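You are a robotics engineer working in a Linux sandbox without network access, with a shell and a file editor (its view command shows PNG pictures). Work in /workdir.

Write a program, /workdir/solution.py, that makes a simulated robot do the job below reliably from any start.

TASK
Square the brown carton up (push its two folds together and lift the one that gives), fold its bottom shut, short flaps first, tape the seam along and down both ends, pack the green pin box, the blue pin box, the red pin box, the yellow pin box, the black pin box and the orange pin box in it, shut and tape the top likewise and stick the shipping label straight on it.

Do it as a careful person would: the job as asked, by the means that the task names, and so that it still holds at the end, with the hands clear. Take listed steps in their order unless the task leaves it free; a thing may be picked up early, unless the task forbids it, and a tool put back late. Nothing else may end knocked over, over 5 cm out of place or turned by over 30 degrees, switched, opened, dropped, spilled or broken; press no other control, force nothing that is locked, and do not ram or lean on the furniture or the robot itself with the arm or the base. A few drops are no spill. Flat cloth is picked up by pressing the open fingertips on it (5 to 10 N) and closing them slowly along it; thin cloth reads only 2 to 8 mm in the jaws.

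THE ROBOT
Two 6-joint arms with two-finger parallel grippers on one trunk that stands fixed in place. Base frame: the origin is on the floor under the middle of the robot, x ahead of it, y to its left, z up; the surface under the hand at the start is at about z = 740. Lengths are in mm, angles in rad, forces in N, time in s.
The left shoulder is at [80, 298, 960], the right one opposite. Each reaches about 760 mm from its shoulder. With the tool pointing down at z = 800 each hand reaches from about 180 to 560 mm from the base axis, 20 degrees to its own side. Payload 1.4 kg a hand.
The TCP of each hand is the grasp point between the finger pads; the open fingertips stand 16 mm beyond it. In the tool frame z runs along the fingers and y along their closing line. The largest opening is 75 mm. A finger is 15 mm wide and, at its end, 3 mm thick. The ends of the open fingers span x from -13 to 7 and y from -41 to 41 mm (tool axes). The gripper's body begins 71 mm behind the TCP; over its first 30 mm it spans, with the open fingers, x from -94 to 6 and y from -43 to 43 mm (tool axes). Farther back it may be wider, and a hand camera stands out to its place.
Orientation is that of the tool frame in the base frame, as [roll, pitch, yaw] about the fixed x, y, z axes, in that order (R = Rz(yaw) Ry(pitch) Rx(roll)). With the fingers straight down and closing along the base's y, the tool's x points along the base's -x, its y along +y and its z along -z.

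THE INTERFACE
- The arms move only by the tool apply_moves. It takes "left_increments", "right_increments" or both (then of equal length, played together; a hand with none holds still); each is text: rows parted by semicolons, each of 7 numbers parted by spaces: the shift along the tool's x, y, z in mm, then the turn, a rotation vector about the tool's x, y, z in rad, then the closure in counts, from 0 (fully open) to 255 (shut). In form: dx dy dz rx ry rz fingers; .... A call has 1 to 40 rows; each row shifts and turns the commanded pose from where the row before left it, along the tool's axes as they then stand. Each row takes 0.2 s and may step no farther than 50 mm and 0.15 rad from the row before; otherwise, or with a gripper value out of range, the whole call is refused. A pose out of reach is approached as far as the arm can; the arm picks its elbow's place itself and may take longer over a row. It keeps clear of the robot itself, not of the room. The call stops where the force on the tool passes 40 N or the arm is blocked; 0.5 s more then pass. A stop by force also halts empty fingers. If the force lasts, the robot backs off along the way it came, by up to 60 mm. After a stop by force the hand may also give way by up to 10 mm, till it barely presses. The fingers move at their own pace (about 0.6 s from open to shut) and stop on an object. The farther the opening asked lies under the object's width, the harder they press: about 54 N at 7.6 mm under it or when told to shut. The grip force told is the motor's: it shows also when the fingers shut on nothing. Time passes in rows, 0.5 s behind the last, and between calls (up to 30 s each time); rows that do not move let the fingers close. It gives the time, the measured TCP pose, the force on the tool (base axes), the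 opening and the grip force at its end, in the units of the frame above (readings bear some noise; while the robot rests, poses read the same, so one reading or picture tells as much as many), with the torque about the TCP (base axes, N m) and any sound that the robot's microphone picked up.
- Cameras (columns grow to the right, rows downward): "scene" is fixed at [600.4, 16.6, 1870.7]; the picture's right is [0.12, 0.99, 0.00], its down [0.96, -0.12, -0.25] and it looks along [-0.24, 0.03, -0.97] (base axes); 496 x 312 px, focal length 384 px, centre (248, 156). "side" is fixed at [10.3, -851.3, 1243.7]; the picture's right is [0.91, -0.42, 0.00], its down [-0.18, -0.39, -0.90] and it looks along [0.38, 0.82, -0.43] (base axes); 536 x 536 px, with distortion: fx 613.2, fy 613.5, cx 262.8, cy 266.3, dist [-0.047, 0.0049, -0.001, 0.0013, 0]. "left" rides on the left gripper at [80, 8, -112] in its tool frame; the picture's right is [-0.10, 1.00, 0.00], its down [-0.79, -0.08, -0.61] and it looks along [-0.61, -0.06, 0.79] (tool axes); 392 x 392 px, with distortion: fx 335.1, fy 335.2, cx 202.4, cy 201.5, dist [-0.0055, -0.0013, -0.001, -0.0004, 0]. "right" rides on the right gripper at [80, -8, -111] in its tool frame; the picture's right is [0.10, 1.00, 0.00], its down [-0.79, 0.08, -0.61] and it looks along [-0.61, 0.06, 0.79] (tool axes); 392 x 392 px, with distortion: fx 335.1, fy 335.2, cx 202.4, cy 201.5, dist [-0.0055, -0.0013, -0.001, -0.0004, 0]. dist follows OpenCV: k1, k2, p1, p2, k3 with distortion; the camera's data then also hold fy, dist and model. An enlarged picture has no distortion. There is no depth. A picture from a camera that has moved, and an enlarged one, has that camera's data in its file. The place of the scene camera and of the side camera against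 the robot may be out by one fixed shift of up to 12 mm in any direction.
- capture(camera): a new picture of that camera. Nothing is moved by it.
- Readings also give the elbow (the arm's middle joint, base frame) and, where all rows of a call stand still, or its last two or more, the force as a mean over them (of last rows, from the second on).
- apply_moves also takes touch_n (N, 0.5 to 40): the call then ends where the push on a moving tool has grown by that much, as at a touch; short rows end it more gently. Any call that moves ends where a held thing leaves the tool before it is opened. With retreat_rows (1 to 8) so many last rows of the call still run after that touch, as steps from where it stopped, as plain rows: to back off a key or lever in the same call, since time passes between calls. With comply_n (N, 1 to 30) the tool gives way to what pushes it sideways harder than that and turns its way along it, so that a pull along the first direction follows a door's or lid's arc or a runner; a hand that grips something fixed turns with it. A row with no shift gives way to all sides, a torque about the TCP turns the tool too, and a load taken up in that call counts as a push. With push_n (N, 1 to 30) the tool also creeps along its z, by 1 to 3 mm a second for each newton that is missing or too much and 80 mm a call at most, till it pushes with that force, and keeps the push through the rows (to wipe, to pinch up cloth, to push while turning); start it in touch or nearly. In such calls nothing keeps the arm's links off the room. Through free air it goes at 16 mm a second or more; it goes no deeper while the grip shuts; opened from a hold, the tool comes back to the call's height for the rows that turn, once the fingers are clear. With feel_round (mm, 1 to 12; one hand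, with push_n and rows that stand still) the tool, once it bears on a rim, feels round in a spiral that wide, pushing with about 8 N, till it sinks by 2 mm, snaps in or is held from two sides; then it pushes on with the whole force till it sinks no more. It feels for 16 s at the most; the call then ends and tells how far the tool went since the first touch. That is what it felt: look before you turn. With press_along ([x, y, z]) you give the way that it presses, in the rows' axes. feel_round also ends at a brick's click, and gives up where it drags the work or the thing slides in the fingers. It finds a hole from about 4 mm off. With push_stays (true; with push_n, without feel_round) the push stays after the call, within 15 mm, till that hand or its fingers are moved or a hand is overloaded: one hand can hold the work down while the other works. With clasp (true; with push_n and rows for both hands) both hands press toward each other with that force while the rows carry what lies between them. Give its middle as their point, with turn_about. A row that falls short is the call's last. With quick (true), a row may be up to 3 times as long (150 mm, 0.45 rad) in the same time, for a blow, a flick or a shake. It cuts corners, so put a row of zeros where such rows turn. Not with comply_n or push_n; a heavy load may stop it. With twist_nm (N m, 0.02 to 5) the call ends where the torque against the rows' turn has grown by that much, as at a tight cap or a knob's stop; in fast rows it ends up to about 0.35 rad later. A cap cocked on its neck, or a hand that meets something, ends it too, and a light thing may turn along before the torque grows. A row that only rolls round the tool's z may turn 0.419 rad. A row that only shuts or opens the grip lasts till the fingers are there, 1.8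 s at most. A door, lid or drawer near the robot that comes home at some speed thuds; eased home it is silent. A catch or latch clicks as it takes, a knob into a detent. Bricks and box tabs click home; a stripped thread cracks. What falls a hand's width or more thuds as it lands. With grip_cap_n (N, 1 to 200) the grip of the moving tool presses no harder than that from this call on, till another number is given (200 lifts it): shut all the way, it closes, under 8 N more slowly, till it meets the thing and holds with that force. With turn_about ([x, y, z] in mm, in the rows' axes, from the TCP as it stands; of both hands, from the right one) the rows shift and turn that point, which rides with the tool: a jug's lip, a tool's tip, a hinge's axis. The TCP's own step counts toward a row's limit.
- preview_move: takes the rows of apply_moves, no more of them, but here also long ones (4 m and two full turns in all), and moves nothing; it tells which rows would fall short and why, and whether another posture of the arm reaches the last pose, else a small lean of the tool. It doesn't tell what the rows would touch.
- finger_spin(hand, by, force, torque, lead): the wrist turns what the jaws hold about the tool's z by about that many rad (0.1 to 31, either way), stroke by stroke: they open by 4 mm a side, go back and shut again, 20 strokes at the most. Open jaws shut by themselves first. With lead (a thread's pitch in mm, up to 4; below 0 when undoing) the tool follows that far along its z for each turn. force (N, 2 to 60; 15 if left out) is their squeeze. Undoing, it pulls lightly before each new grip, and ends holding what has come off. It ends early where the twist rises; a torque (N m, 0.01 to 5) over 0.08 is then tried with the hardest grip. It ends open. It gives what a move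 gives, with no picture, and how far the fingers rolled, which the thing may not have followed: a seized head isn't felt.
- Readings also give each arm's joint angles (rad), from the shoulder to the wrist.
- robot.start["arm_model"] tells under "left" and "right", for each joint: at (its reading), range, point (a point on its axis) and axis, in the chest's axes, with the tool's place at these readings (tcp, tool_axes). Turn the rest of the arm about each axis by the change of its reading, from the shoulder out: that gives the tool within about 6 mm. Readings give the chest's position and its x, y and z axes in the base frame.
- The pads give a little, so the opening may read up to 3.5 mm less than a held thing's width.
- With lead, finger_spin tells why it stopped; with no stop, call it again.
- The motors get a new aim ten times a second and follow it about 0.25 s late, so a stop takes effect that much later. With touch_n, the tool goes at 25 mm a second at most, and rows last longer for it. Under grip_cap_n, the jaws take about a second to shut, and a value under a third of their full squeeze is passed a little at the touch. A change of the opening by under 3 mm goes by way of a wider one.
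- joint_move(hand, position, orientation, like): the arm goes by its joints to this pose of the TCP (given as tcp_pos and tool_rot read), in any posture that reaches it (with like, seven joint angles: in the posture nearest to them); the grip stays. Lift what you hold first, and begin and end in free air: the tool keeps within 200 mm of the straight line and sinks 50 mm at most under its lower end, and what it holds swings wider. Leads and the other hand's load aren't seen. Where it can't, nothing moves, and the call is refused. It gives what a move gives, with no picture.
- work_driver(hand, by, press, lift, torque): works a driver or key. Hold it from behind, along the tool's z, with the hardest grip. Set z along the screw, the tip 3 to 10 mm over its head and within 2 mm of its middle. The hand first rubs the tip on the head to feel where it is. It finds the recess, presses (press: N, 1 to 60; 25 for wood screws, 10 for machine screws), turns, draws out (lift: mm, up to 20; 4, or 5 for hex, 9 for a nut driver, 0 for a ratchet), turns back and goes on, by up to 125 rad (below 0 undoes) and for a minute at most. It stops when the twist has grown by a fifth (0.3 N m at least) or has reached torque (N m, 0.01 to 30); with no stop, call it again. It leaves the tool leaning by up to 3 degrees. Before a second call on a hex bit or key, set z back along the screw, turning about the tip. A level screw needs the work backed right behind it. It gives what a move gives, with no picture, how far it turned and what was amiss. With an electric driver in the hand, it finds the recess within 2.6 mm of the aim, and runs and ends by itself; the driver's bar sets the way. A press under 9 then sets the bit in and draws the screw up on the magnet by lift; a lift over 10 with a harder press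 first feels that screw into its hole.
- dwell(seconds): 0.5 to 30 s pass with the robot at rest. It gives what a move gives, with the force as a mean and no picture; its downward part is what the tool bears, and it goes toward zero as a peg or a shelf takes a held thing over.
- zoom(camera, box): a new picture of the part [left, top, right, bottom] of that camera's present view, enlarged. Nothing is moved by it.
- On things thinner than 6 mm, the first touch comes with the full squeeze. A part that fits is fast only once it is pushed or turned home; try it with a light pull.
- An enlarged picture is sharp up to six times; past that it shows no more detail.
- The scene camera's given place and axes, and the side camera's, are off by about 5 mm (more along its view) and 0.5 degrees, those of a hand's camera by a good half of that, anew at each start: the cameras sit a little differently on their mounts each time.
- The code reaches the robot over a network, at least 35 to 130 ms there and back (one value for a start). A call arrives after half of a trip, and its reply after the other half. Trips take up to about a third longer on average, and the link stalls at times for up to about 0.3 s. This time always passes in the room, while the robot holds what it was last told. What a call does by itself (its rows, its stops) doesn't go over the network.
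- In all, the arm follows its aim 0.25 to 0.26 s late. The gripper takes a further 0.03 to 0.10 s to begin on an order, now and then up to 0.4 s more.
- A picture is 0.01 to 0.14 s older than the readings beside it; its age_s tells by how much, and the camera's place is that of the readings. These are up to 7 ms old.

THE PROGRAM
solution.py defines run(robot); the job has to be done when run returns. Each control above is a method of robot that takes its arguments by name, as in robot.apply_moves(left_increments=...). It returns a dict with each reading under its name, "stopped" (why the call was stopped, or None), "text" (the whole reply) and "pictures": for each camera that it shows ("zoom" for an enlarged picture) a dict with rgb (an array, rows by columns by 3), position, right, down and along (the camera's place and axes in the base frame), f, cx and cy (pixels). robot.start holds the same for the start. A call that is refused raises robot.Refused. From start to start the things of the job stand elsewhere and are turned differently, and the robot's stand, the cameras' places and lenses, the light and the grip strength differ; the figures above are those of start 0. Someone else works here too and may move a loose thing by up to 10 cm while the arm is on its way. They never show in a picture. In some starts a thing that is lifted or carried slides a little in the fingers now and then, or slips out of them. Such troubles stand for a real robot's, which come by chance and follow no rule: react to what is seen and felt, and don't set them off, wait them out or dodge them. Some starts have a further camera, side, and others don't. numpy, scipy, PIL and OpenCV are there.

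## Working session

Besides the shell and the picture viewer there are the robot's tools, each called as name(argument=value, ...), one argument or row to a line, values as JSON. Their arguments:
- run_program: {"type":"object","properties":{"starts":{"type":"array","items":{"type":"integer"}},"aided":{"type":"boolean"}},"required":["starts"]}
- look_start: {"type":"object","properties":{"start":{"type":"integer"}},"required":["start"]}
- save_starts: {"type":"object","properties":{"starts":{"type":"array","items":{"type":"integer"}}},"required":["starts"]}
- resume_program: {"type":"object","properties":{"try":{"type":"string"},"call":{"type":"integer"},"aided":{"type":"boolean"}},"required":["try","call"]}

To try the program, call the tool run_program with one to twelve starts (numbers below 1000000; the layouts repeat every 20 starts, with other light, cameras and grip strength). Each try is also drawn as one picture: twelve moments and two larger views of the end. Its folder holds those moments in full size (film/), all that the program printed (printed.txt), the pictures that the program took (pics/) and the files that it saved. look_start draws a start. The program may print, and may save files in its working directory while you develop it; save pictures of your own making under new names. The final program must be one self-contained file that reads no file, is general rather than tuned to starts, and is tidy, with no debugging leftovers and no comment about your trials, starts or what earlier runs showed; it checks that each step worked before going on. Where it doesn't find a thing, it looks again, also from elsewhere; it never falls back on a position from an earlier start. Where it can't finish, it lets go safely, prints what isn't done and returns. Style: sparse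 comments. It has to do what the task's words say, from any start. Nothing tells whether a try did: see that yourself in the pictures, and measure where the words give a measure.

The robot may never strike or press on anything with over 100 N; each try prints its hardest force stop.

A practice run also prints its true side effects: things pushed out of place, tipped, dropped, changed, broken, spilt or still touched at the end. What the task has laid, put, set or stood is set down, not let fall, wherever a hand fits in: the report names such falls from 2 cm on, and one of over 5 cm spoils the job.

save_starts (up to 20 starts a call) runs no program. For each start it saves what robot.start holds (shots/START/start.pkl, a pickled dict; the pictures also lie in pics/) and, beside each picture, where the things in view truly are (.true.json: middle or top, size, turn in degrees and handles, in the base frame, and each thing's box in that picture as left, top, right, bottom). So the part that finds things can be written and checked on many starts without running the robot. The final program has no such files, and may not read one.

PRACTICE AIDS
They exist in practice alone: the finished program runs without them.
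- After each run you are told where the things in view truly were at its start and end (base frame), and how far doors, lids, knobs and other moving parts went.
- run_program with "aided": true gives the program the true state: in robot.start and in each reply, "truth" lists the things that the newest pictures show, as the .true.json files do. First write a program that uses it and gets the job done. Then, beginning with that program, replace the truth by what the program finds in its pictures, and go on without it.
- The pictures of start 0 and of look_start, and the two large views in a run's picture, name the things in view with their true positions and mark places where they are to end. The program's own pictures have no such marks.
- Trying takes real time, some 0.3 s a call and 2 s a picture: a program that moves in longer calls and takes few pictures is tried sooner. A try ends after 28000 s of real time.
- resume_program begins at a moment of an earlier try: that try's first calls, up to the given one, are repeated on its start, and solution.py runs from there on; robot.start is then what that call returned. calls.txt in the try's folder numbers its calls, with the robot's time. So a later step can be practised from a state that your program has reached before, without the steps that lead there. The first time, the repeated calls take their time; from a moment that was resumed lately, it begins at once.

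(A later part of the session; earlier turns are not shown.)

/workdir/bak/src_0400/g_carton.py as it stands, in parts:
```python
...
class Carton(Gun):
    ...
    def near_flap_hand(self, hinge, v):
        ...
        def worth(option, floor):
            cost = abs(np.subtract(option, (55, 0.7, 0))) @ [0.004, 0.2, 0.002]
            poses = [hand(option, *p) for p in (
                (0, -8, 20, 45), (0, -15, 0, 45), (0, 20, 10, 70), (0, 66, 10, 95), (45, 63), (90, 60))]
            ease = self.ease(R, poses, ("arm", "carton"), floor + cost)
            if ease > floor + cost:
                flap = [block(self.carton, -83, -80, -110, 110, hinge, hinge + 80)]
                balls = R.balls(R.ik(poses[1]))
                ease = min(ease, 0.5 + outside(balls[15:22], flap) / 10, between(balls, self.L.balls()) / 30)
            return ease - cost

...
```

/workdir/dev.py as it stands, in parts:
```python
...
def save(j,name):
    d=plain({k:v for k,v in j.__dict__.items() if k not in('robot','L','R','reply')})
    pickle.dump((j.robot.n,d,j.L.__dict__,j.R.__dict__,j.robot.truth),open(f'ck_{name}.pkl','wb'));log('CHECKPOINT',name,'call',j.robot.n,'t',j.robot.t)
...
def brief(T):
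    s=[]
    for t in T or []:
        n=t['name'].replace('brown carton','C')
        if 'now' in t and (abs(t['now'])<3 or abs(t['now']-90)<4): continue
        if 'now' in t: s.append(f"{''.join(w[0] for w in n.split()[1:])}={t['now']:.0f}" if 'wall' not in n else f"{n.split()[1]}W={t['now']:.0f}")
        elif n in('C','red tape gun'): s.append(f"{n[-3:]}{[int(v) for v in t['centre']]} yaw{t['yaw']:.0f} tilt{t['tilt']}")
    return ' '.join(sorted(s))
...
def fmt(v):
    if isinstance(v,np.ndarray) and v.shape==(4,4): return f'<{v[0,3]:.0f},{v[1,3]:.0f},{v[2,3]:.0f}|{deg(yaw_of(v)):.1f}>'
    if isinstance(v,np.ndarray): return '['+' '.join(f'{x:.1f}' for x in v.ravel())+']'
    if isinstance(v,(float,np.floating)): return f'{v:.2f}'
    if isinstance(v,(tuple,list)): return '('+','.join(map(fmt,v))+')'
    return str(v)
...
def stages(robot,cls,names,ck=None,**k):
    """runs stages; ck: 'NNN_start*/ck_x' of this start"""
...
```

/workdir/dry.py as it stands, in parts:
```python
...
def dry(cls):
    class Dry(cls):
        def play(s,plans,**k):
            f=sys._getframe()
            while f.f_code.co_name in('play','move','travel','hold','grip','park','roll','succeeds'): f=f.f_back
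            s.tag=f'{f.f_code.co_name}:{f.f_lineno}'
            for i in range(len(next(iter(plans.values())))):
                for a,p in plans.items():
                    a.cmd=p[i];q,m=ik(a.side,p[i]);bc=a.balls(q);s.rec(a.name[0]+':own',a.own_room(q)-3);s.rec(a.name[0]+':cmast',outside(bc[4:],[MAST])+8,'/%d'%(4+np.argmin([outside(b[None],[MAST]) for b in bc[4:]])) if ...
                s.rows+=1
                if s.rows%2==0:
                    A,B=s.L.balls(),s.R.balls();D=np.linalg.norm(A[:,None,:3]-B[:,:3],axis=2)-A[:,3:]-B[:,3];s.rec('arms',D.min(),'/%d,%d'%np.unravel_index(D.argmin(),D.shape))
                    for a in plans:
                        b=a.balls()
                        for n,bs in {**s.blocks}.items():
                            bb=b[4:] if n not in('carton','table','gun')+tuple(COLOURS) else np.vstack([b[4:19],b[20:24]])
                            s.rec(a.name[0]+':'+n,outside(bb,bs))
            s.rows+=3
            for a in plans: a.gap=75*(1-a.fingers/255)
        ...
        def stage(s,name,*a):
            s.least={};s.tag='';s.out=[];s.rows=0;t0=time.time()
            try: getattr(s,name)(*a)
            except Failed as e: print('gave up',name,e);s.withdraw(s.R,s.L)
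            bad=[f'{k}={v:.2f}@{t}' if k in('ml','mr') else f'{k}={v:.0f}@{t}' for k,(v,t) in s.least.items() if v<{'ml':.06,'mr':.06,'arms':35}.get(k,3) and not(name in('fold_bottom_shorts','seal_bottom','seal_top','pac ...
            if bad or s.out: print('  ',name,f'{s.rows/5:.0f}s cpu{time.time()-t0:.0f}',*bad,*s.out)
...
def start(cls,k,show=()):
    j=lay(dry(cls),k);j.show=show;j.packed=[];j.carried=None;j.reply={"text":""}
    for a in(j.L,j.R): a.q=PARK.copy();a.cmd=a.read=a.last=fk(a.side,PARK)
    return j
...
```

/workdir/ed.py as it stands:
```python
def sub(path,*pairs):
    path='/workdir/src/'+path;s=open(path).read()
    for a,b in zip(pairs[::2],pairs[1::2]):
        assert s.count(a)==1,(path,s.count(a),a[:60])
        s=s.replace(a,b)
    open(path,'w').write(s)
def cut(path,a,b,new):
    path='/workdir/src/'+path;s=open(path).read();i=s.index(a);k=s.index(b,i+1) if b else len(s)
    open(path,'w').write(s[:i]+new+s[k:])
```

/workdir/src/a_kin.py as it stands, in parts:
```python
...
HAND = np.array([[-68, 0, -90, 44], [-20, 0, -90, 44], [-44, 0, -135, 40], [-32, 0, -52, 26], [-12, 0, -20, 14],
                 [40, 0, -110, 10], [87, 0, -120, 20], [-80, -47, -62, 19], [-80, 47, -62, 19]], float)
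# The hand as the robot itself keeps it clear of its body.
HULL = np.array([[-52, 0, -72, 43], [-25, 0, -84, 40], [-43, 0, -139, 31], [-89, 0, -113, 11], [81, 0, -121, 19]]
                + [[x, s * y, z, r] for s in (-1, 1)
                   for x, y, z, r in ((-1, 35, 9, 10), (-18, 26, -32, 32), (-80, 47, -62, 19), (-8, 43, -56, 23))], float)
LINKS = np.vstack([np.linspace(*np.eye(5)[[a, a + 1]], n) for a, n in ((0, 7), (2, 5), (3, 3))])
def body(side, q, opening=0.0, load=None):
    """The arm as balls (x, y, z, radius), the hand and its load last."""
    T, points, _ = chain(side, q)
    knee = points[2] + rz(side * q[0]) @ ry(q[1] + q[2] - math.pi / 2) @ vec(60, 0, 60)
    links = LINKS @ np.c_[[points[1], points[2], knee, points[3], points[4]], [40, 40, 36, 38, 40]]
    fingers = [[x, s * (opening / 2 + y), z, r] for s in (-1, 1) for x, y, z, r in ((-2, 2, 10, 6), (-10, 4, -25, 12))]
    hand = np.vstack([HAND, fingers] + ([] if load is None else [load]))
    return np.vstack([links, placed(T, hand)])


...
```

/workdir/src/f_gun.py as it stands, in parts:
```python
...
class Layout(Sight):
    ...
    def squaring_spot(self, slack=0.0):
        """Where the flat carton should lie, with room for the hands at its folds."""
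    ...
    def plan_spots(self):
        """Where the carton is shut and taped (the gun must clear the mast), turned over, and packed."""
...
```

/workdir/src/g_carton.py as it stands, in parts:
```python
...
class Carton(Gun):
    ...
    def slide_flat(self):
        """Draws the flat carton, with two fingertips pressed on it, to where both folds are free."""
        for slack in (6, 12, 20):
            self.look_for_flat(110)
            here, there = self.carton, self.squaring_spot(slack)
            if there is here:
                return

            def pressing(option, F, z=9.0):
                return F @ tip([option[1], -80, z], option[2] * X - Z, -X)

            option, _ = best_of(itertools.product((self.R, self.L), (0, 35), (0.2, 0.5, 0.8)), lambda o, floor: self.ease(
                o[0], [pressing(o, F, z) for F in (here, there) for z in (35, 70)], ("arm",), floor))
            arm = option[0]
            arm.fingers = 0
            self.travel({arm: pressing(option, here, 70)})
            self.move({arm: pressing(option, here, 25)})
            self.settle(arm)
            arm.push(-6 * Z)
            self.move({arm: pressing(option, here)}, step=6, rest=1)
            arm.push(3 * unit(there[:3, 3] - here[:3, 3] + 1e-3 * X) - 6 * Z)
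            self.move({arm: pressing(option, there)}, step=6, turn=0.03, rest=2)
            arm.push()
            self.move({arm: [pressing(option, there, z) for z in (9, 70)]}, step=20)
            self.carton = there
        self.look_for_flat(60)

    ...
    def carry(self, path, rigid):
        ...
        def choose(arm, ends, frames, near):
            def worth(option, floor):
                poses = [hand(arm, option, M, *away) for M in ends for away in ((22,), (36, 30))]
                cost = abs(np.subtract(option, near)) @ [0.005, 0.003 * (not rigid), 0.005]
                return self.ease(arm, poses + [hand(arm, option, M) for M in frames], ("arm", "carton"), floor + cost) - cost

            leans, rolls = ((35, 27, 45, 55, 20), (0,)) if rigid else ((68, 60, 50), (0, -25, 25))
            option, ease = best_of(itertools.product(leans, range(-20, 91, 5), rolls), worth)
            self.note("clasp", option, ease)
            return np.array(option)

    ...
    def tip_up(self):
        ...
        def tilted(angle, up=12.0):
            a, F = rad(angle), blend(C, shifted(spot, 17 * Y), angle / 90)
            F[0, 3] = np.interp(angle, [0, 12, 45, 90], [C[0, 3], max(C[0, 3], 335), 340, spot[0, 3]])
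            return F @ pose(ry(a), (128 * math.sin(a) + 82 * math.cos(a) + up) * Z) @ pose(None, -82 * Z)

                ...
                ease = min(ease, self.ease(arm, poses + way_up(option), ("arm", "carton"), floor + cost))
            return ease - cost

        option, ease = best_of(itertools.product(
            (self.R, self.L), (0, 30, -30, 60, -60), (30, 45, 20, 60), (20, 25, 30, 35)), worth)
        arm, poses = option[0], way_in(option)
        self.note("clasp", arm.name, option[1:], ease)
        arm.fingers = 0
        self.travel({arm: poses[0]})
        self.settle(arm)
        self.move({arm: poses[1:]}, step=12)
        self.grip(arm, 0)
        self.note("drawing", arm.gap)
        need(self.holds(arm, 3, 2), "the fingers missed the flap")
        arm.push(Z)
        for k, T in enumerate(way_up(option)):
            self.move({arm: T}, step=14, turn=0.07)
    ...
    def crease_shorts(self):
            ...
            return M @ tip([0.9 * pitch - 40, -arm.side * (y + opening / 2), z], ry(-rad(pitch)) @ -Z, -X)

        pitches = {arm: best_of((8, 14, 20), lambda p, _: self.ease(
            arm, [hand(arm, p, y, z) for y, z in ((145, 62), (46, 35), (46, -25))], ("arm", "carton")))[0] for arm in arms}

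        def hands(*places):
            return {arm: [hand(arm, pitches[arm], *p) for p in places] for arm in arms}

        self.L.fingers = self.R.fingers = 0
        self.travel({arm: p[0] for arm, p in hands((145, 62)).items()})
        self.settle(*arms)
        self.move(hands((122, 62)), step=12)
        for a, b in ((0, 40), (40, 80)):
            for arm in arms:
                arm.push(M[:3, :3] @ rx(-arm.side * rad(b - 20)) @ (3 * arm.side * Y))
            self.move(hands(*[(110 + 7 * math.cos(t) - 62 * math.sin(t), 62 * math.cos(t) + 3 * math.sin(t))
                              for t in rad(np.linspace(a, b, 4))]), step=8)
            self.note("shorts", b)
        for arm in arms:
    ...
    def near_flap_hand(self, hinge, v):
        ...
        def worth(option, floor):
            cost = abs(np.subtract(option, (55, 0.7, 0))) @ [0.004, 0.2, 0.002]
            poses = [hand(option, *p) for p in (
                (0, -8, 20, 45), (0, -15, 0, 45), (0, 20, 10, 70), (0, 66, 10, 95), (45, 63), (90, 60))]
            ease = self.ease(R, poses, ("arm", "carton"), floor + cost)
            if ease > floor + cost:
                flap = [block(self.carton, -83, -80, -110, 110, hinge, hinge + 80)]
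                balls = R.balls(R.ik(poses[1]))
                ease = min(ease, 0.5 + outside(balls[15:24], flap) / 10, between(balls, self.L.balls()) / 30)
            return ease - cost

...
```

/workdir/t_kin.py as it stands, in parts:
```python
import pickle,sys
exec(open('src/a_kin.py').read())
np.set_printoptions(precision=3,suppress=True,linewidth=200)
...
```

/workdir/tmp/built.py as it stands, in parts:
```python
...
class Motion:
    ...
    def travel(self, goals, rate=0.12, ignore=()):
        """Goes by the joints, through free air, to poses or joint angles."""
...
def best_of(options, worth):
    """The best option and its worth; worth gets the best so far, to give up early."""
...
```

```bash
cd /workdir; ls runs/054_start16/*.png; grep -B8 -A3 STOP runs/054_start16/log.txt | cut -c1-200; python3 - <<'E'
from PIL import Image
import glob
a=Image.open(glob.glob('/workdir/runs/054_start16/s01_failed*')[0]);print(a.size)
b=Image.open('/workdir/runs/054_start9/s02_way_side.png');print(b.size)
m=Image.new('RGB',(1600,800));m.paste(a.resize((800,800)),(0,0));m.paste(b.crop((0,b.size[1]//2-20,b.size[0]*6//10,b.size[1])).resize((800,720),Image.LANCZOS),(800,0));m.save('/workdir/tmp/m.png')
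E
```

```text
runs/054_start16/film.png
runs/054_start16/s01_failed_side.png
runs/054_start16/s02_failed.png
runs/054_start16/s03_locate.png
runs/054_start16/s04_clasped_side.png
runs/054_start16/s05_way_side.png
runs/054_start16/s06_way_side.png
runs/054_start16/s07_way_side.png
runs/054_start16/s08_way_side.png
runs/054_start16/s09_way_side.png
runs/054_start16/s10_way_side.png
runs/054_start16/s11_way_side.png
runs/054_start16/s12_carried_side.png
CHECKPOINT park_gun call 54 t 88.7
CHECKPOINT clear_work_spot call 54 t 88.7
95s #56 flat 0.32 <435,65,740|-9.7> C[439, 57, 742] yaw-100 tilt0 gun[350, -488, 769] yaw64 tilt0
113s #64 flat 0.28 <418,63,740|-8.9> C[422, 56, 742] yaw-99 tilt0 gun[350, -488, 769] yaw64 tilt0
127s #71 met [20.7 110.7 1.0] [15.9 -269.9 2.8] [2.7 3.2 1.5] [-1.1 -2.3 0.4] 
131s #74 squeezed -0.84 2.77 [20.0 107.3 1.9] [17.5 -271.5 2.7] [3.6 17.3 2.9] [-3.6 -15.9 0.9] 
135s #75 lifted 23.47 [-8.2 97.4 1.1] [80.4 -231.1 103.7] [-2.3 24.8 2.4] [-2.8 -21.1 14.4] 
144s #81 upright [9.0 84.8 1.4] [14.7 -101.6 143.5] 
   STOP 87 stopped in row 2 (left hand): the force on the tool passed its limit a [-0.2, 0.3, 0.8] [0.4, -0.3, 0.6]
154s #89 failed stopped in row 2 (left hand): the force on the tool passed its limit at 40 N (the readings C[408, 26, 742] yaw-96 tilt0 backW=127 leftW=53 ltf=4 box[323, 270, 755]t0 box[353, 371, 755]
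168s #97 locate 2 (0.10,0.15,0.23,0.22,0.19,0.16,0.09) <401,18,740|-6.3> from <414,38,740|-8.9> C[408, 16, 742] yaw-96 tilt0 gun[350, -488, 769] yaw64 tilt0
192s #110 top [17.4 105.1 1.6] [11.2 -127.8 162.5] [-1.4 -1.9 8.1] 
(536, 536)
(536, 536)
```

View /workdir/tmp/m.png

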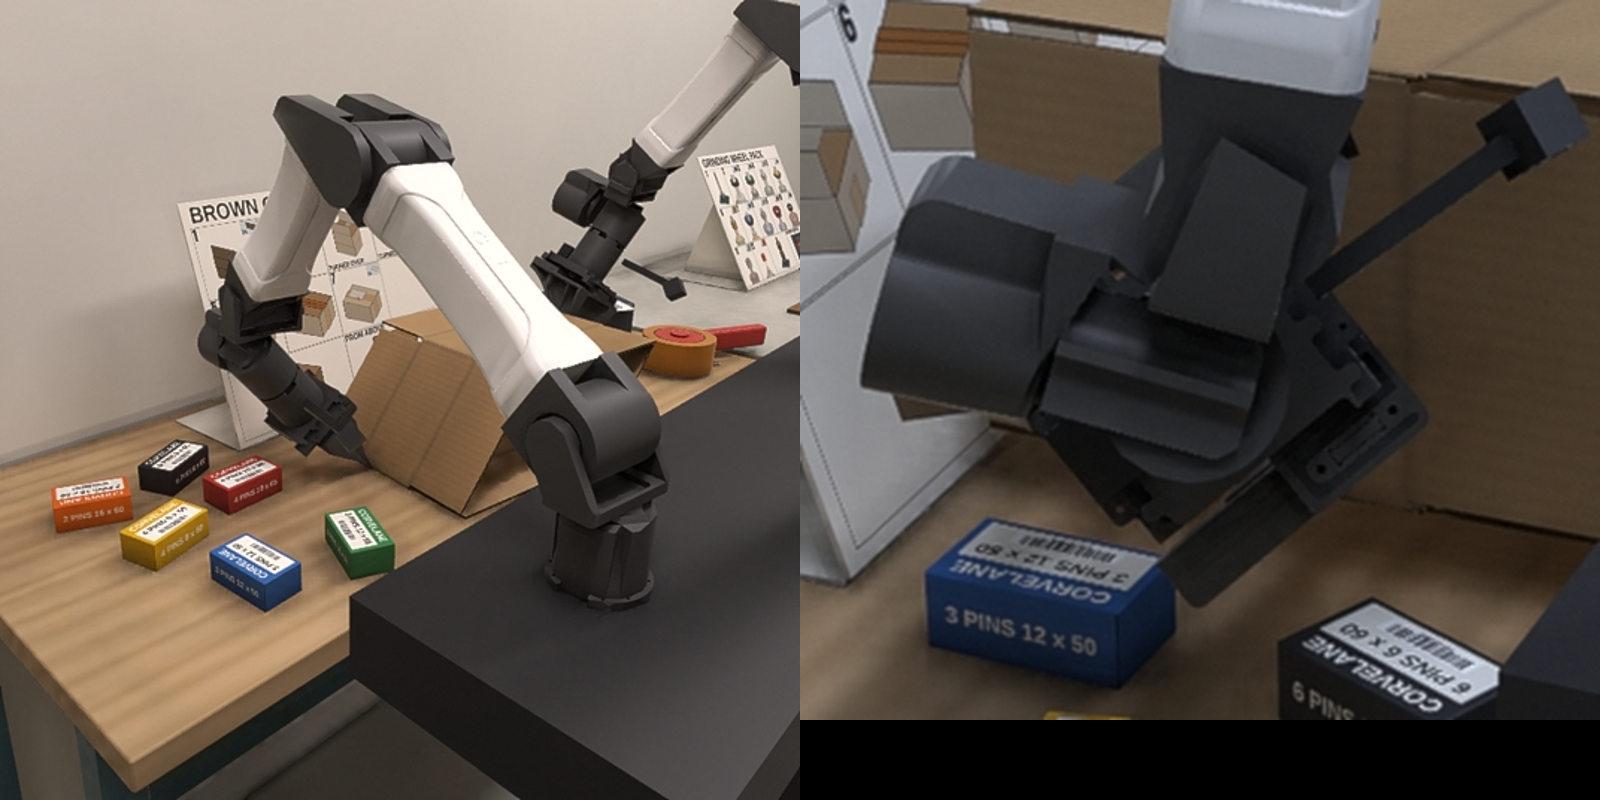

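```bash
cd /workdir; cat > tmp/e.py <<'E'
from ed import *
sub('a_kin.py',", [-80, -47, -62, 19], [-80, 47, -62, 19]], float)","], float)")
sub('a_kin.py',"""for s in (-1, 1) for x, y, z, r in ((-2, 2, 10, 6), (-10, 4, -25, 12))]""","""for s in (-1, 1)
               for x, y, z, r in ((-2, 2, 10, 6), (-10, 4, -25, 12), (-80, 10, -62, 19))]""")
sub('g_carton.py',"balls[15:24]","balls[15:22]")
sub('g_carton.py',"""        option, ease = best_of(itertools.product(
            (self.R, self.L), (0, 30""","""        self.L.fingers = self.R.fingers = 0
        option, ease = best_of(itertools.product(
            (self.R, self.L), (0, 30""","""        arm.fingers = 0
        self.travel({arm: poses[0]})""","""        self.travel({arm: poses[0]})""")
E
PYTHONPATH=. python3 tmp/e.py; sed -i 's/np.vstack(\[b\[4:19\],b\[20:24\]\])/np.vstack([b[4:19],b[20:22],b[[24,27]]])/' dry.py; cat > t_17.py <<'E'
exec(open('dry.py').read())
for k in (17,15):
    j=start(Labelling,k,('clasp',));j.gun_home=j.gun;j.plan_spots();j.carton=j.squaring_spot();print(fmt(j.carton),fmt(j.middle_spot));j.stage('square');print(fmt(j.carton));j.stage('stand_inverted')
E
python3 t_17.py
```

```text
<435,31,740|-0.2> <432,-40,740|0.0>
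   square 65s cpu2 l:red=3@open_flat:159
<435,44,740|-0.2>
   stand_inverted 30s cpu1 mr=0.05@tip_up:365/j3 clasp('right',(0,60,20),(-0.43))
<321,-110,740|6.4> <330,-40,740|0.0>
   square 68s cpu2 l:red=-1@open_flat:159
<319,-97,740|6.4>
   stand_inverted 28s cpu1 clasp('left',(-60,45,35),0.11)
```

```bash
cd /workdir; cat > tmp/e.py <<'E'
from ed import *
sub('g_carton.py',"max(C[0, 3], 335), 340, spot[0, 3]])","max(C[0, 3], 335), max(spot[0, 3], 340), spot[0, 3]])")
E
PYTHONPATH=. python3 tmp/e.py; python3 t_17.py; cat > solution.py <<'E'
exec(open('/workdir/dev.py').read())
def run(robot):
    stages(robot,Labelling,['calibrate','park_gun','clear_work_spot','square','stand_inverted','fold_bottom_shorts'],pics=('drawing','carried','creased','locate'),truths=('way',))
E
sed -i "s/if 'now' in t and (abs(t\['now'\])<3 or abs(t\['now'\]-90)<4): continue/if 'now' in t and (abs(t['now'])<3 or abs(t['now']-90)<(2 if 'wall' in n else 4)): continue/" dev.py
```

```text
<435,31,740|-0.2> <432,-40,740|0.0>
   square 65s cpu2 l:red=3@open_flat:159
<435,44,740|-0.2>
   stand_inverted 30s cpu1 mr=0.05@tip_up:365/j3 clasp('right',(0,60,20),(-0.43))
<321,-110,740|6.4> <330,-40,740|0.0>
   square 68s cpu2 l:red=-1@open_flat:159
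<319,-97,740|6.4>
   stand_inverted 28s cpu1 clasp('left',(-60,45,35),0.11)
```

run_program(
  starts=[0,4,9,15,16,17],
  aided=true,
)

```text
start 0: the program ran to its end; ended at 294 s after 172 calls; force stops 0; side effects: none; picture: runs/056_start0/film.png
truly, at the start (base frame, mm): brown carton middle [435.0, 86.0, 742.0], turned -84.0 degrees; pin box middle [315.0, 317.0, 755.0], turned -93.0 degrees; brown carton inside top [393.0, 82.0, 823.0], turned -84.0 degrees; pin box middle [355.0, 459.0, 755.0], turned -163.0 degrees; pin box middle [396.0, 262.0, 755.0], turned -49.0 degrees; pin box middle [507.0, 438.0, 755.0], turned -114.0 degrees; pin box middle [525.0, 305.0, 755.0], turned -119.0 degrees; pin box middle [601.0, 437.0, 755.0], turned -71.0 degrees; shipping label middle [326.0, -472.0, 815.0], turned -85.0 degrees; brown carton front bottom flap middle [347.0, 78.0, 742.0], turned to 0.0 degrees (shut 90.0, open 0.0); brown carton left bottom flap middle [347.0, 108.0, 748.0], turned to 0.0 degrees (shut 90.0, open 0.0); brown carton back bottom flap middle [362.0, -81.0, 751.0], turned to 0.0 degrees (shut 90.0, open 0.0); brown carton right bottom flap middle [369.0, -111.0, 745.0], turned to -0.0 degrees (shut 90.0, open 0.0); brown carton left wall middle [432.0, 116.0, 748.0], turned to 2.0 degrees (shut 90.0, open 0.0); brown carton back wall middle [451.0, -73.0, 751.0], turned to 178.0 degrees (shut 90.0, open 0.0); brown carton right wall middle [454.0, -103.0, 745.0], turned to 2.0 degrees (shut 90.0, open 0.0)
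truly, at the end (base frame, mm): brown carton middle [383.0, -8.0, 869.0], turned -93.0 degrees; pin box middle [315.0, 317.0, 755.0], turned -93.0 degrees; brown carton inside top [464.0, -13.0, 911.0], turned -93.0 degrees; pin box middle [355.0, 459.0, 755.0], turned -163.0 degrees; pin box middle [396.0, 262.0, 755.0], turned -49.0 degrees; pin box middle [507.0, 438.0, 755.0], turned -114.0 degrees; pin box middle [525.0, 305.0, 755.0], turned -119.0 degrees; pin box middle [601.0, 437.0, 755.0], turned -71.0 degrees; shipping label middle [326.0, -472.0, 815.0], turned -85.0 degrees; brown carton front bottom flap middle [347.0, -6.0, 936.0], turned to -61.2 degrees (shut 90.0, open 0.0); brown carton left bottom flap middle [470.0, 88.0, 954.0], turned to 1.1 degrees (shut 90.0, open 0.0); brown carton right bottom flap middle [456.0, -135.0, 954.0], turned to -0.0 degrees (shut 90.0, open 0.0); brown carton left wall middle [470.0, 89.0, 869.0], turned to 82.9 degrees (shut 90.0, open 0.0); brown carton back bottom flap middle [543.0, -38.0, 958.0], turned to 0.6 degrees (shut 90.0, open 0.0); brown carton right wall middle [456.0, -135.0, 869.0], turned to 82.9 degrees (shut 90.0, open 0.0); brown carton front top flap middle [378.0, -8.0, 780.0], turned to -7.5 degrees (shut 90.0, open 0.0)
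truly, parts that move: brown carton front bottom flap turns from 90 (shut) to 0 (open) degrees: 0 at the start, -105.4 to 0.4 on the way, -61.2 at the end; brown carton left bottom flap turns from 90 (shut) to 0 (open) degrees: 0 at the start, 0 to 3.3 on the way, 1.1 at the end; brown carton back bottom flap turns from 90 (shut) to 0 (open) degrees: 0 at the start, -17.2 to 6.3 on the way, 0.6 at the end; brown carton right bottom flap turns from 90 (shut) to 0 (open) degrees: -0 at the start, -0.5 to 6.5 on the way, -0 at the end; brown carton left wall turns from 90 (shut) to 0 (open) degrees: 2 at the start, 2 to 100.3 on the way, 82.9 at the end; brown carton back wall turns from 90 (shut) to 0 (open) degrees: 178 at the start, 45 to 178 on the way, 106.6 at the end; brown carton right wall turns from 90 (shut) to 0 (open) degrees: 2 at the start, 2 to 135 on the way, 82.9 at the end; brown carton left top flap turns from 90 (shut) to 0 (open) degrees: 0 at the start, 0 to 0.7 on the way, 0.7 at the end

start 4: the program ran to its end; ended at 297 s after 165 calls; force stops 0; side effects: pk carton front bottom is still touched; picture: runs/056_start4/film.png
truly, at the start (base frame, mm): brown carton middle [304.0, -27.0, 742.0], turned -82.0 degrees; pin box middle [208.0, 188.0, 755.0], turned 95.0 degrees; brown carton inside top [262.0, -33.0, 823.0], turned -82.0 degrees; pin box middle [288.0, 354.0, 755.0], turned 60.0 degrees; pin box middle [316.0, 188.0, 755.0], turned 138.0 degrees; pin box middle [529.0, 258.0, 755.0], turned -24.0 degrees; pin box middle [435.0, 200.0, 755.0], turned -101.0 degrees; pin box middle [562.0, 366.0, 755.0], turned -151.0 degrees; shipping label middle [413.0, -562.0, 815.0], turned -109.0 degrees; brown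 carton left wall middle [300.0, 3.0, 748.0], turned to 2.0 degrees (shut 90.0, open 0.0); brown carton left bottom flap middle [215.0, -9.0, 748.0], turned to 0.0 degrees (shut 90.0, open 0.0); brown carton front bottom flap middle [216.0, -39.0, 742.0], turned to 0.0 degrees (shut 90.0, open 0.0); brown carton left top flap middle [384.0, 14.0, 748.0], turned to 0.0 degrees (shut 90.0, open 0.0); brown carton front top flap middle [392.0, -15.0, 742.0], turned to 0.0 degrees (shut 90.0, open 0.0); brown carton back wall middle [326.0, -185.0, 751.0], turned to 178.0 degrees (shut 90.0, open 0.0); brown carton back bottom flap middle [238.0, -198.0, 751.0], turned to 0.0 degrees (shut 90.0, open 0.0)
truly, at the end (base frame, mm): brown carton middle [247.0, -10.0, 869.0], turned -89.0 degrees; pin box middle [208.0, 188.0, 755.0], turned 95.0 degrees; brown carton inside top [329.0, -8.0, 911.0], turned -89.0 degrees; pin box middle [288.0, 354.0, 755.0], turned 60.0 degrees; pin box middle [316.0, 188.0, 755.0], turned 138.0 degrees; pin box middle [529.0, 258.0, 755.0], turned -24.0 degrees; pin box middle [435.0, 200.0, 755.0], turned -101.0 degrees; pin box middle [562.0, 366.0, 755.0], turned -151.0 degrees; shipping label middle [413.0, -562.0, 815.0], turned -109.0 degrees; brown carton left bottom flap middle [325.0, 84.0, 954.0], turned to 0.0 degrees (shut 90.0, open 0.0); brown carton front bottom flap middle [247.0, -10.0, 958.0], turned to 0.3 degrees (shut 90.0, open 0.0); brown carton right bottom flap middle [329.0, -139.0, 954.0], turned to -0.0 degrees (shut 90.0, open 0.0); brown carton back bottom flap middle [406.0, -45.0, 958.0], turned to 1.3 degrees (shut 90.0, open 0.0); brown carton left wall middle [325.0, 84.0, 869.0], turned to 75.6 degrees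 (shut 90.0, open 0.0); brown carton right wall middle [329.0, -139.0, 869.0], turned to 75.6 degrees (shut 90.0, open 0.0); brown carton back wall middle [407.0, -45.0, 869.0], turned to 104.4 degrees (shut 90.0, open 0.0)
truly, parts that move: brown carton left wall turns from 90 (shut) to 0 (open) degrees: 2 at the start, 2 to 100.9 on the way, 75.6 at the end; brown carton left bottom flap turns from 90 (shut) to 0 (open) degrees: 0 at the start, 0 to 0 on the way, 0 at the end; brown carton front bottom flap turns from 90 (shut) to 0 (open) degrees: 0 at the start, 0 to 0.4 on the way, 0.3 at the end; brown carton left top flap turns from 90 (shut) to 0 (open) degrees: 0 at the start, 0 to 0 on the way, 0 at the end; brown carton front top flap turns from 90 (shut) to 0 (open) degrees: 0 at the start, 0 to 0.1 on the way, 0.1 at the end; brown carton back wall turns from 90 (shut) to 0 (open) degrees: 178 at the start, 45 to 178 on the way, 104.4 at the end; brown carton back bottom flap turns from 90 (shut) to 0 (open) degrees: 0 at the start, -22.3 to 7.2 on the way, 1.3 at the end; brown carton right bottom flap turns from 90 (shut) to 0 (open) degrees: -0 at the start, -0 to -0 on the way, -0 at the end

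start 9: the program ran to its end; ended at 319 s after 185 calls; force stops 0; side effects: none; picture: runs/056_start9/film.png
truly, at the start (base frame, mm): brown carton middle [302.0, 130.0, 742.0], turned -90.0 degrees; pin box middle [315.0, 465.0, 755.0], turned -4.0 degrees; brown carton inside top [260.0, 130.0, 823.0], turned -90.0 degrees; pin box middle [385.0, 287.0, 755.0], turned 0.0 degrees; pin box middle [436.0, 457.0, 755.0], turned 110.0 degrees; pin box middle [298.0, 385.0, 755.0], turned 14.0 degrees; pin box middle [250.0, 300.0, 755.0], turned -20.0 degrees; pin box middle [521.0, 387.0, 755.0], turned -75.0 degrees; shipping label middle [246.0, -429.0, 815.0], turned -80.0 degrees; brown carton back wall middle [301.0, -30.0, 751.0], turned to 178.0 degrees (shut 90.0, open 0.0); brown carton back bottom flap middle [212.0, -29.0, 751.0], turned to 0.0 degrees (shut 90.0, open 0.0); brown carton front bottom flap middle [213.0, 131.0, 742.0], turned to 0.0 degrees (shut 90.0, open 0.0); brown carton left wall middle [302.0, 160.0, 748.0], turned to 2.0 degrees (shut 90.0, open 0.0); brown carton left bottom flap middle [217.0, 161.0, 748.0], turned to 0.0 degrees (shut 90.0, open 0.0); brown carton back top flap middle [390.0, -30.0, 751.0], turned to 0.0 degrees (shut 90.0, open 0.0); brown carton front top flap middle [391.0, 130.0, 742.0], turned to 0.0 degrees (shut 90.0, open 0.0)
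truly, at the end (base frame, mm): brown carton middle [251.0, -1.0, 869.0], turned -90.0 degrees; pin box middle [315.0, 465.0, 755.0], turned -4.0 degrees; brown carton inside top [333.0, -1.0, 911.0], turned -90.0 degrees; pin box middle [385.0, 287.0, 755.0], turned 0.0 degrees; pin box middle [436.0, 457.0, 755.0], turned 110.0 degrees; pin box middle [298.0, 385.0, 755.0], turned 14.0 degrees; pin box middle [250.0, 300.0, 755.0], turned -20.0 degrees; pin box middle [521.0, 387.0, 755.0], turned -75.0 degrees; shipping label middle [246.0, -429.0, 815.0], turned -80.0 degrees; brown carton right bottom flap middle [330.0, -134.0, 954.0], turned to -0.0 degrees (shut 90.0, open 0.0); brown carton front bottom flap middle [251.0, -1.0, 958.0], turned to 0.7 degrees (shut 90.0, open 0.0); brown carton left bottom flap middle [330.0, 90.0, 954.0], turned to 0.0 degrees (shut 90.0, open 0.0); brown carton back bottom flap middle [408.0, -42.0, 958.0], turned to 1.1 degrees (shut 90.0, open 0.0); brown carton right wall middle [330.0, -134.0, 869.0], turned to 74.6 degrees (shut 90.0, open 0.0); brown carton left wall middle [330.0, 90.0, 869.0], turned to 74.6 degrees (shut 90.0, open 0.0); brown carton back wall middle [409.0, -42.0, 869.0], turned to 105.4 degrees (shut 90.0, open 0.0)
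truly, parts that move: brown carton back wall turns from 90 (shut) to 0 (open) degrees: 178 at the start, 45 to 178 on the way, 105.4 at the end; brown carton back bottom flap turns from 90 (shut) to 0 (open) degrees: 0 at the start, -18 to 7.4 on the way, 1.1 at the end; brown carton front bottom flap turns from 90 (shut) to 0 (open) degrees: 0 at the start, 0 to 0.8 on the way, 0.7 at the end; brown carton left wall turns from 90 (shut) to 0 (open) degrees: 2 at the start, 2 to 135 on the way, 74.6 at the end; brown carton left bottom flap turns from 90 (shut) to 0 (open) degrees: 0 at the start, 0 to 0 on the way, 0 at the end; brown carton back top flap turns from 90 (shut) to 0 (open) degrees: 0 at the start, 0 to 0.5 on the way, 0.5 at the end; brown carton front top flap turns from 90 (shut) to 0 (open) degrees: 0 at the start, 0 to 0.2 on the way, 0.2 at the end; brown carton left top flap turns from 90 (shut) to 0 (open) degrees: 0 at the start, 0 to 0 on the way, 0 at the end

start 15: the program ran to its end; ended at 269 s after 163 calls; force stops 0; side effects: none; picture: runs/056_start15/film.png
truly, at the start (base frame, mm): brown carton middle [321.0, -110.0, 742.0], turned -84.0 degrees; pin box middle [270.0, 356.0, 755.0], turned -1.0 degrees; brown carton inside top [279.0, -114.0, 823.0], turned -84.0 degrees; pin box middle [215.0, 266.0, 755.0], turned 0.0 degrees; pin box middle [366.0, 126.0, 755.0], turned -8.0 degrees; pin box middle [257.0, 178.0, 755.0], turned -174.0 degrees; pin box middle [545.0, 169.0, 755.0], turned 96.0 degrees; pin box middle [399.0, 295.0, 755.0], turned 83.0 degrees; shipping label middle [383.0, -643.0, 815.0], turned -77.0 degrees; brown carton left bottom flap middle [233.0, -89.0, 748.0], turned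 to 0.0 degrees (shut 90.0, open 0.0); brown carton left wall middle [318.0, -80.0, 748.0], turned to 2.0 degrees (shut 90.0, open 0.0); brown carton front bottom flap middle [233.0, -120.0, 742.0], turned to 0.0 degrees (shut 90.0, open 0.0); brown carton left top flap middle [402.0, -70.0, 748.0], turned to 0.0 degrees (shut 90.0, open 0.0); brown carton front top flap middle [409.0, -100.0, 742.0], turned to 0.0 degrees (shut 90.0, open 0.0); brown carton back bottom flap middle [250.0, -278.0, 751.0], turned to 0.0 degrees (shut 90.0, open 0.0); brown carton back wall middle [339.0, -269.0, 751.0], turned to 178.0 degrees (shut 90.0, open 0.0)
truly, at the end (base frame, mm): brown carton middle [263.0, -16.0, 869.0], turned -91.0 degrees; pin box middle [270.0, 356.0, 755.0], turned -1.0 degrees; brown carton inside top [344.0, -17.0, 911.0], turned -91.0 degrees; pin box middle [215.0, 266.0, 755.0], turned 0.0 degrees; pin box middle [410.0, 194.0, 755.0], turned 21.0 degrees; pin box middle [257.0, 178.0, 755.0], turned -174.0 degrees; pin box middle [545.0, 169.0, 755.0], turned 96.0 degrees; pin box middle [399.0, 295.0, 755.0], turned 83.0 degrees; shipping label middle [383.0, -643.0, 815.0], turned -77.0 degrees; brown carton left bottom flap middle [343.0, 72.0, 954.0], turned to 0.0 degrees (shut 90.0, open 0.0); brown carton front bottom flap middle [263.0, -16.0, 958.0], turned to 0.8 degrees (shut 90.0, open 0.0); brown carton right bottom flap middle [339.0, -151.0, 954.0], turned to -0.0 degrees (shut 90.0, open 0.0); brown carton back bottom flap middle [419.0, -63.0, 958.0], turned to 0.1 degrees (shut 90.0, open 0.0); brown carton left wall middle [343.0, 72.0, 869.0], turned to 73.4 degrees (shut 90.0, open 0.0); brown carton right wall middle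 [339.0, -151.0, 869.0], turned to 73.4 degrees (shut 90.0, open 0.0); brown carton back wall middle [419.0, -63.0, 869.0], turned to 106.6 degrees (shut 90.0, open 0.0)
truly, parts that move: brown carton left bottom flap turns from 90 (shut) to 0 (open) degrees: 0 at the start, 0 to 0 on the way, 0 at the end; brown carton left wall turns from 90 (shut) to 0 (open) degrees: 2 at the start, 2 to 101.1 on the way, 73.4 at the end; brown carton front bottom flap turns from 90 (shut) to 0 (open) degrees: 0 at the start, 0 to 0.9 on the way, 0.8 at the end; brown carton left top flap turns from 90 (shut) to 0 (open) degrees: 0 at the start, -0.2 to 0 on the way, -0.2 at the end; brown carton front top flap turns from 90 (shut) to 0 (open) degrees: 0 at the start, 0 to 0.1 on the way, 0.1 at the end; brown carton back bottom flap turns from 90 (shut) to 0 (open) degrees: 0 at the start, -26.2 to 6.7 on the way, 0.1 at the end; brown carton back wall turns from 90 (shut) to 0 (open) degrees: 178 at the start, 45 to 178 on the way, 106.6 at the end; brown carton right bottom flap turns from 90 (shut) to 0 (open) degrees: -0 at the start, -0 to -0 on the way, -0 at the end

start 16: the program ran to its end; ended at 287 s after 176 calls; force stops 0; side effects: none; picture: runs/056_start16/film.png
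truly, at the start (base frame, mm): brown carton middle [439.0, 57.0, 742.0], turned -100.0 degrees; pin box middle [323.0, 270.0, 755.0], turned 157.0 degrees; brown carton inside top [397.0, 65.0, 823.0], turned -100.0 degrees; pin box middle [353.0, 371.0, 755.0], turned 4.0 degrees; pin box middle [494.0, 281.0, 755.0], turned -87.0 degrees; pin box middle [464.0, 395.0, 755.0], turned -75.0 degrees; pin box middle [580.0, 313.0, 755.0], turned -66.0 degrees; pin box middle [566.0, 419.0, 755.0], turned 67.0 degrees; shipping label middle [511.0, -459.0, 815.0], turned -119.0 degrees; brown carton back bottom flap middle [324.0, -85.0, 751.0], turned to 0.0 degrees (shut 90.0, open 0.0); brown carton front bottom flap middle [351.0, 73.0, 742.0], turned to 0.0 degrees (shut 90.0, open 0.0); brown carton left bottom flap middle [360.0, 102.0, 748.0], turned to 0.0 degrees (shut 90.0, open 0.0); brown carton back wall middle [412.0, -100.0, 751.0], turned to 178.0 degrees (shut 90.0, open 0.0); brown carton left wall middle [444.0, 87.0, 748.0], turned to 2.0 degrees (shut 90.0, open 0.0); brown carton back top flap middle [499.0, -115.0, 751.0], turned to 0.0 degrees (shut 90.0, open 0.0); brown carton front top flap middle [526.0, 42.0, 742.0], turned to 0.0 degrees (shut 90.0, open 0.0)
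truly, at the end (base frame, mm): brown carton middle [284.0, -54.0, 869.0], turned -88.0 degrees; pin box middle [323.0, 270.0, 755.0], turned 157.0 degrees; brown carton inside top [365.0, -51.0, 911.0], turned -88.0 degrees; pin box middle [353.0, 371.0, 755.0], turned 4.0 degrees; pin box middle [494.0, 281.0, 755.0], turned -87.0 degrees; pin box middle [464.0, 395.0, 755.0], turned -75.0 degrees; pin box middle [580.0, 313.0, 755.0], turned -66.0 degrees; pin box middle [566.0, 419.0, 755.0], turned 67.0 degrees; shipping label middle [511.0, -459.0, 815.0], turned -119.0 degrees; red tape gun middle [350.0, -486.0, 769.0], turned 64.0 degrees; brown carton right wall middle [370.0, -166.0, 869.0], turned to 87.8 degrees (shut 90.0, open 0.0); brown carton right bottom flap middle [370.0, -126.0, 908.0], turned to 97.1 degrees (shut 90.0, open 0.0); label feeder middle [534.0, -472.0, 777.0], turned -119.0 degrees
truly, parts that move: brown carton back bottom flap turns from 90 (shut) to 0 (open) degrees: 0 at the start, -13.7 to 5.2 on the way, -2.4 at the end; brown carton front bottom flap turns from 90 (shut) to 0 (open) degrees: 0 at the start, -2.4 to 0.8 on the way, -1.4 at the end; brown carton left bottom flap turns from 90 (shut) to 0 (open) degrees: 0 at the start, 0 to 172 on the way, 95.9 at the end; brown carton back wall turns from 90 (shut) to 0 (open) degrees: 178 at the start, 45 to 178 on the way, 92.2 at the end; brown carton left wall turns from 90 (shut) to 0 (open) degrees: 2 at the start, 2 to 135 on the way, 87.8 at the end; brown carton back top flap turns from 90 (shut) to 0 (open) degrees: 0 at the start, 0 to 0.1 on the way, 0.1 at the end; brown carton front top flap turns from 90 (shut) to 0 (open) degrees: 0 at the start, 0 to 0.1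 on the way, 0.1 at the end; brown carton left top flap turns from 90 (shut) to 0 (open) degrees: 0 at the start, 0 to 0 on the way, 0 at the end

start 17: the program ran to its end; ended at 259 s after 154 calls; force stops 0; side effects: none; picture: runs/056_start17/film.png
truly, at the start (base frame, mm): pin box middle [384.0, 397.0, 755.0], turned -110.0 degrees; brown carton inside top [433.0, 35.0, 823.0], turned -90.0 degrees; pin box middle [500.0, 363.0, 755.0], turned 173.0 degrees; pin box middle [514.0, 260.0, 755.0], turned -16.0 degrees; pin box middle [482.0, 434.0, 755.0], turned -168.0 degrees; pin box middle [636.0, 250.0, 755.0], turned 83.0 degrees; pin box middle [616.0, 351.0, 755.0], turned 25.0 degrees; shipping label middle [475.0, -495.0, 815.0], turned -90.0 degrees; brown carton front bottom flap middle [386.0, 35.0, 742.0], turned to 0.0 degrees (shut 90.0, open 0.0); brown carton left bottom flap middle [390.0, 65.0, 748.0], turned to 0.0 degrees (shut 90.0, open 0.0); brown carton back bottom flap middle [386.0, -125.0, 751.0], turned to 0.0 degrees (shut 90.0, open 0.0); brown carton right bottom flap middle [390.0, -155.0, 745.0], turned to -0.0 degrees (shut 90.0, open 0.0); brown carton left wall middle [475.0, 65.0, 748.0], turned to 2.0 degrees (shut 90.0, open 0.0); brown carton back wall middle [475.0, -125.0, 751.0], turned to 178.0 degrees (shut 90.0, open 0.0); brown carton right wall middle [475.0, -155.0, 745.0], turned to 2.0 degrees (shut 90.0, open 0.0); brown carton left top flap middle [560.0, 65.0, 748.0], turned to 0.0 degrees (shut 90.0, open 0.0)
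truly, at the end (base frame, mm): brown carton middle [371.0, -15.0, 869.0], turned -107.0 degrees; pin box middle [384.0, 397.0, 755.0], turned -110.0 degrees; brown carton inside top [449.0, -39.0, 911.0], turned -107.0 degrees; pin box middle [500.0, 363.0, 755.0], turned 173.0 degrees; pin box middle [514.0, 260.0, 755.0], turned -16.0 degrees; pin box middle [482.0, 434.0, 755.0], turned -168.0 degrees; pin box middle [636.0, 250.0, 755.0], turned 83.0 degrees; pin box middle [616.0, 351.0, 755.0], turned 25.0 degrees; shipping label middle [475.0, -495.0, 815.0], turned -90.0 degrees; brown carton front bottom flap middle [371.0, -15.0, 958.0], turned to 0.7 degrees (shut 90.0, open 0.0); brown carton right bottom flap middle [409.0, -162.0, 954.0], turned to -1.4 degrees (shut 90.0, open 0.0); brown carton left bottom flap middle [476.0, 52.0, 954.0], turned to 0.0 degrees (shut 90.0, open 0.0); brown carton back bottom flap middle [514.0, -93.0, 958.0], turned to 1.1 degrees (shut 90.0, open 0.0); brown carton right wall middle [410.0, -161.0, 869.0], turned to 77.9 degrees (shut 90.0, open 0.0); brown carton left wall middle [476.0, 52.0, 869.0], turned to 77.9 degrees (shut 90.0, open 0.0); brown carton back wall middle [514.0, -94.0, 869.0], turned to 102.1 degrees (shut 90.0, open 0.0)
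truly, parts that move: brown carton front bottom flap turns from 90 (shut) to 0 (open) degrees: 0 at the start, 0 to 0.8 on the way, 0.7 at the end; brown carton left bottom flap turns from 90 (shut) to 0 (open) degrees: 0 at the start, 0 to 0 on the way, 0 at the end; brown carton back bottom flap turns from 90 (shut) to 0 (open) degrees: 0 at the start, -11.1 to 7 on the way, 1.1 at the end; brown carton right bottom flap turns from 90 (shut) to 0 (open) degrees: -0 at the start, -2.7 to -0 on the way, -1.4 at the end; brown carton left wall turns from 90 (shut) to 0 (open) degrees: 2 at the start, 2 to 102.1 on the way, 77.9 at the end; brown carton back wall turns from 90 (shut) to 0 (open) degrees: 178 at the start, 45 to 178 on the way, 102.1 at the end; brown carton right wall turns from 90 (shut) to 0 (open) degrees: 2 at the start, 2 to 135 on the way, 77.9 at the end; brown carton left top flap turns from 90 (shut) to 0 (open) degrees: 0 at the start, 0 to 0 on the way, 0 at the end
```

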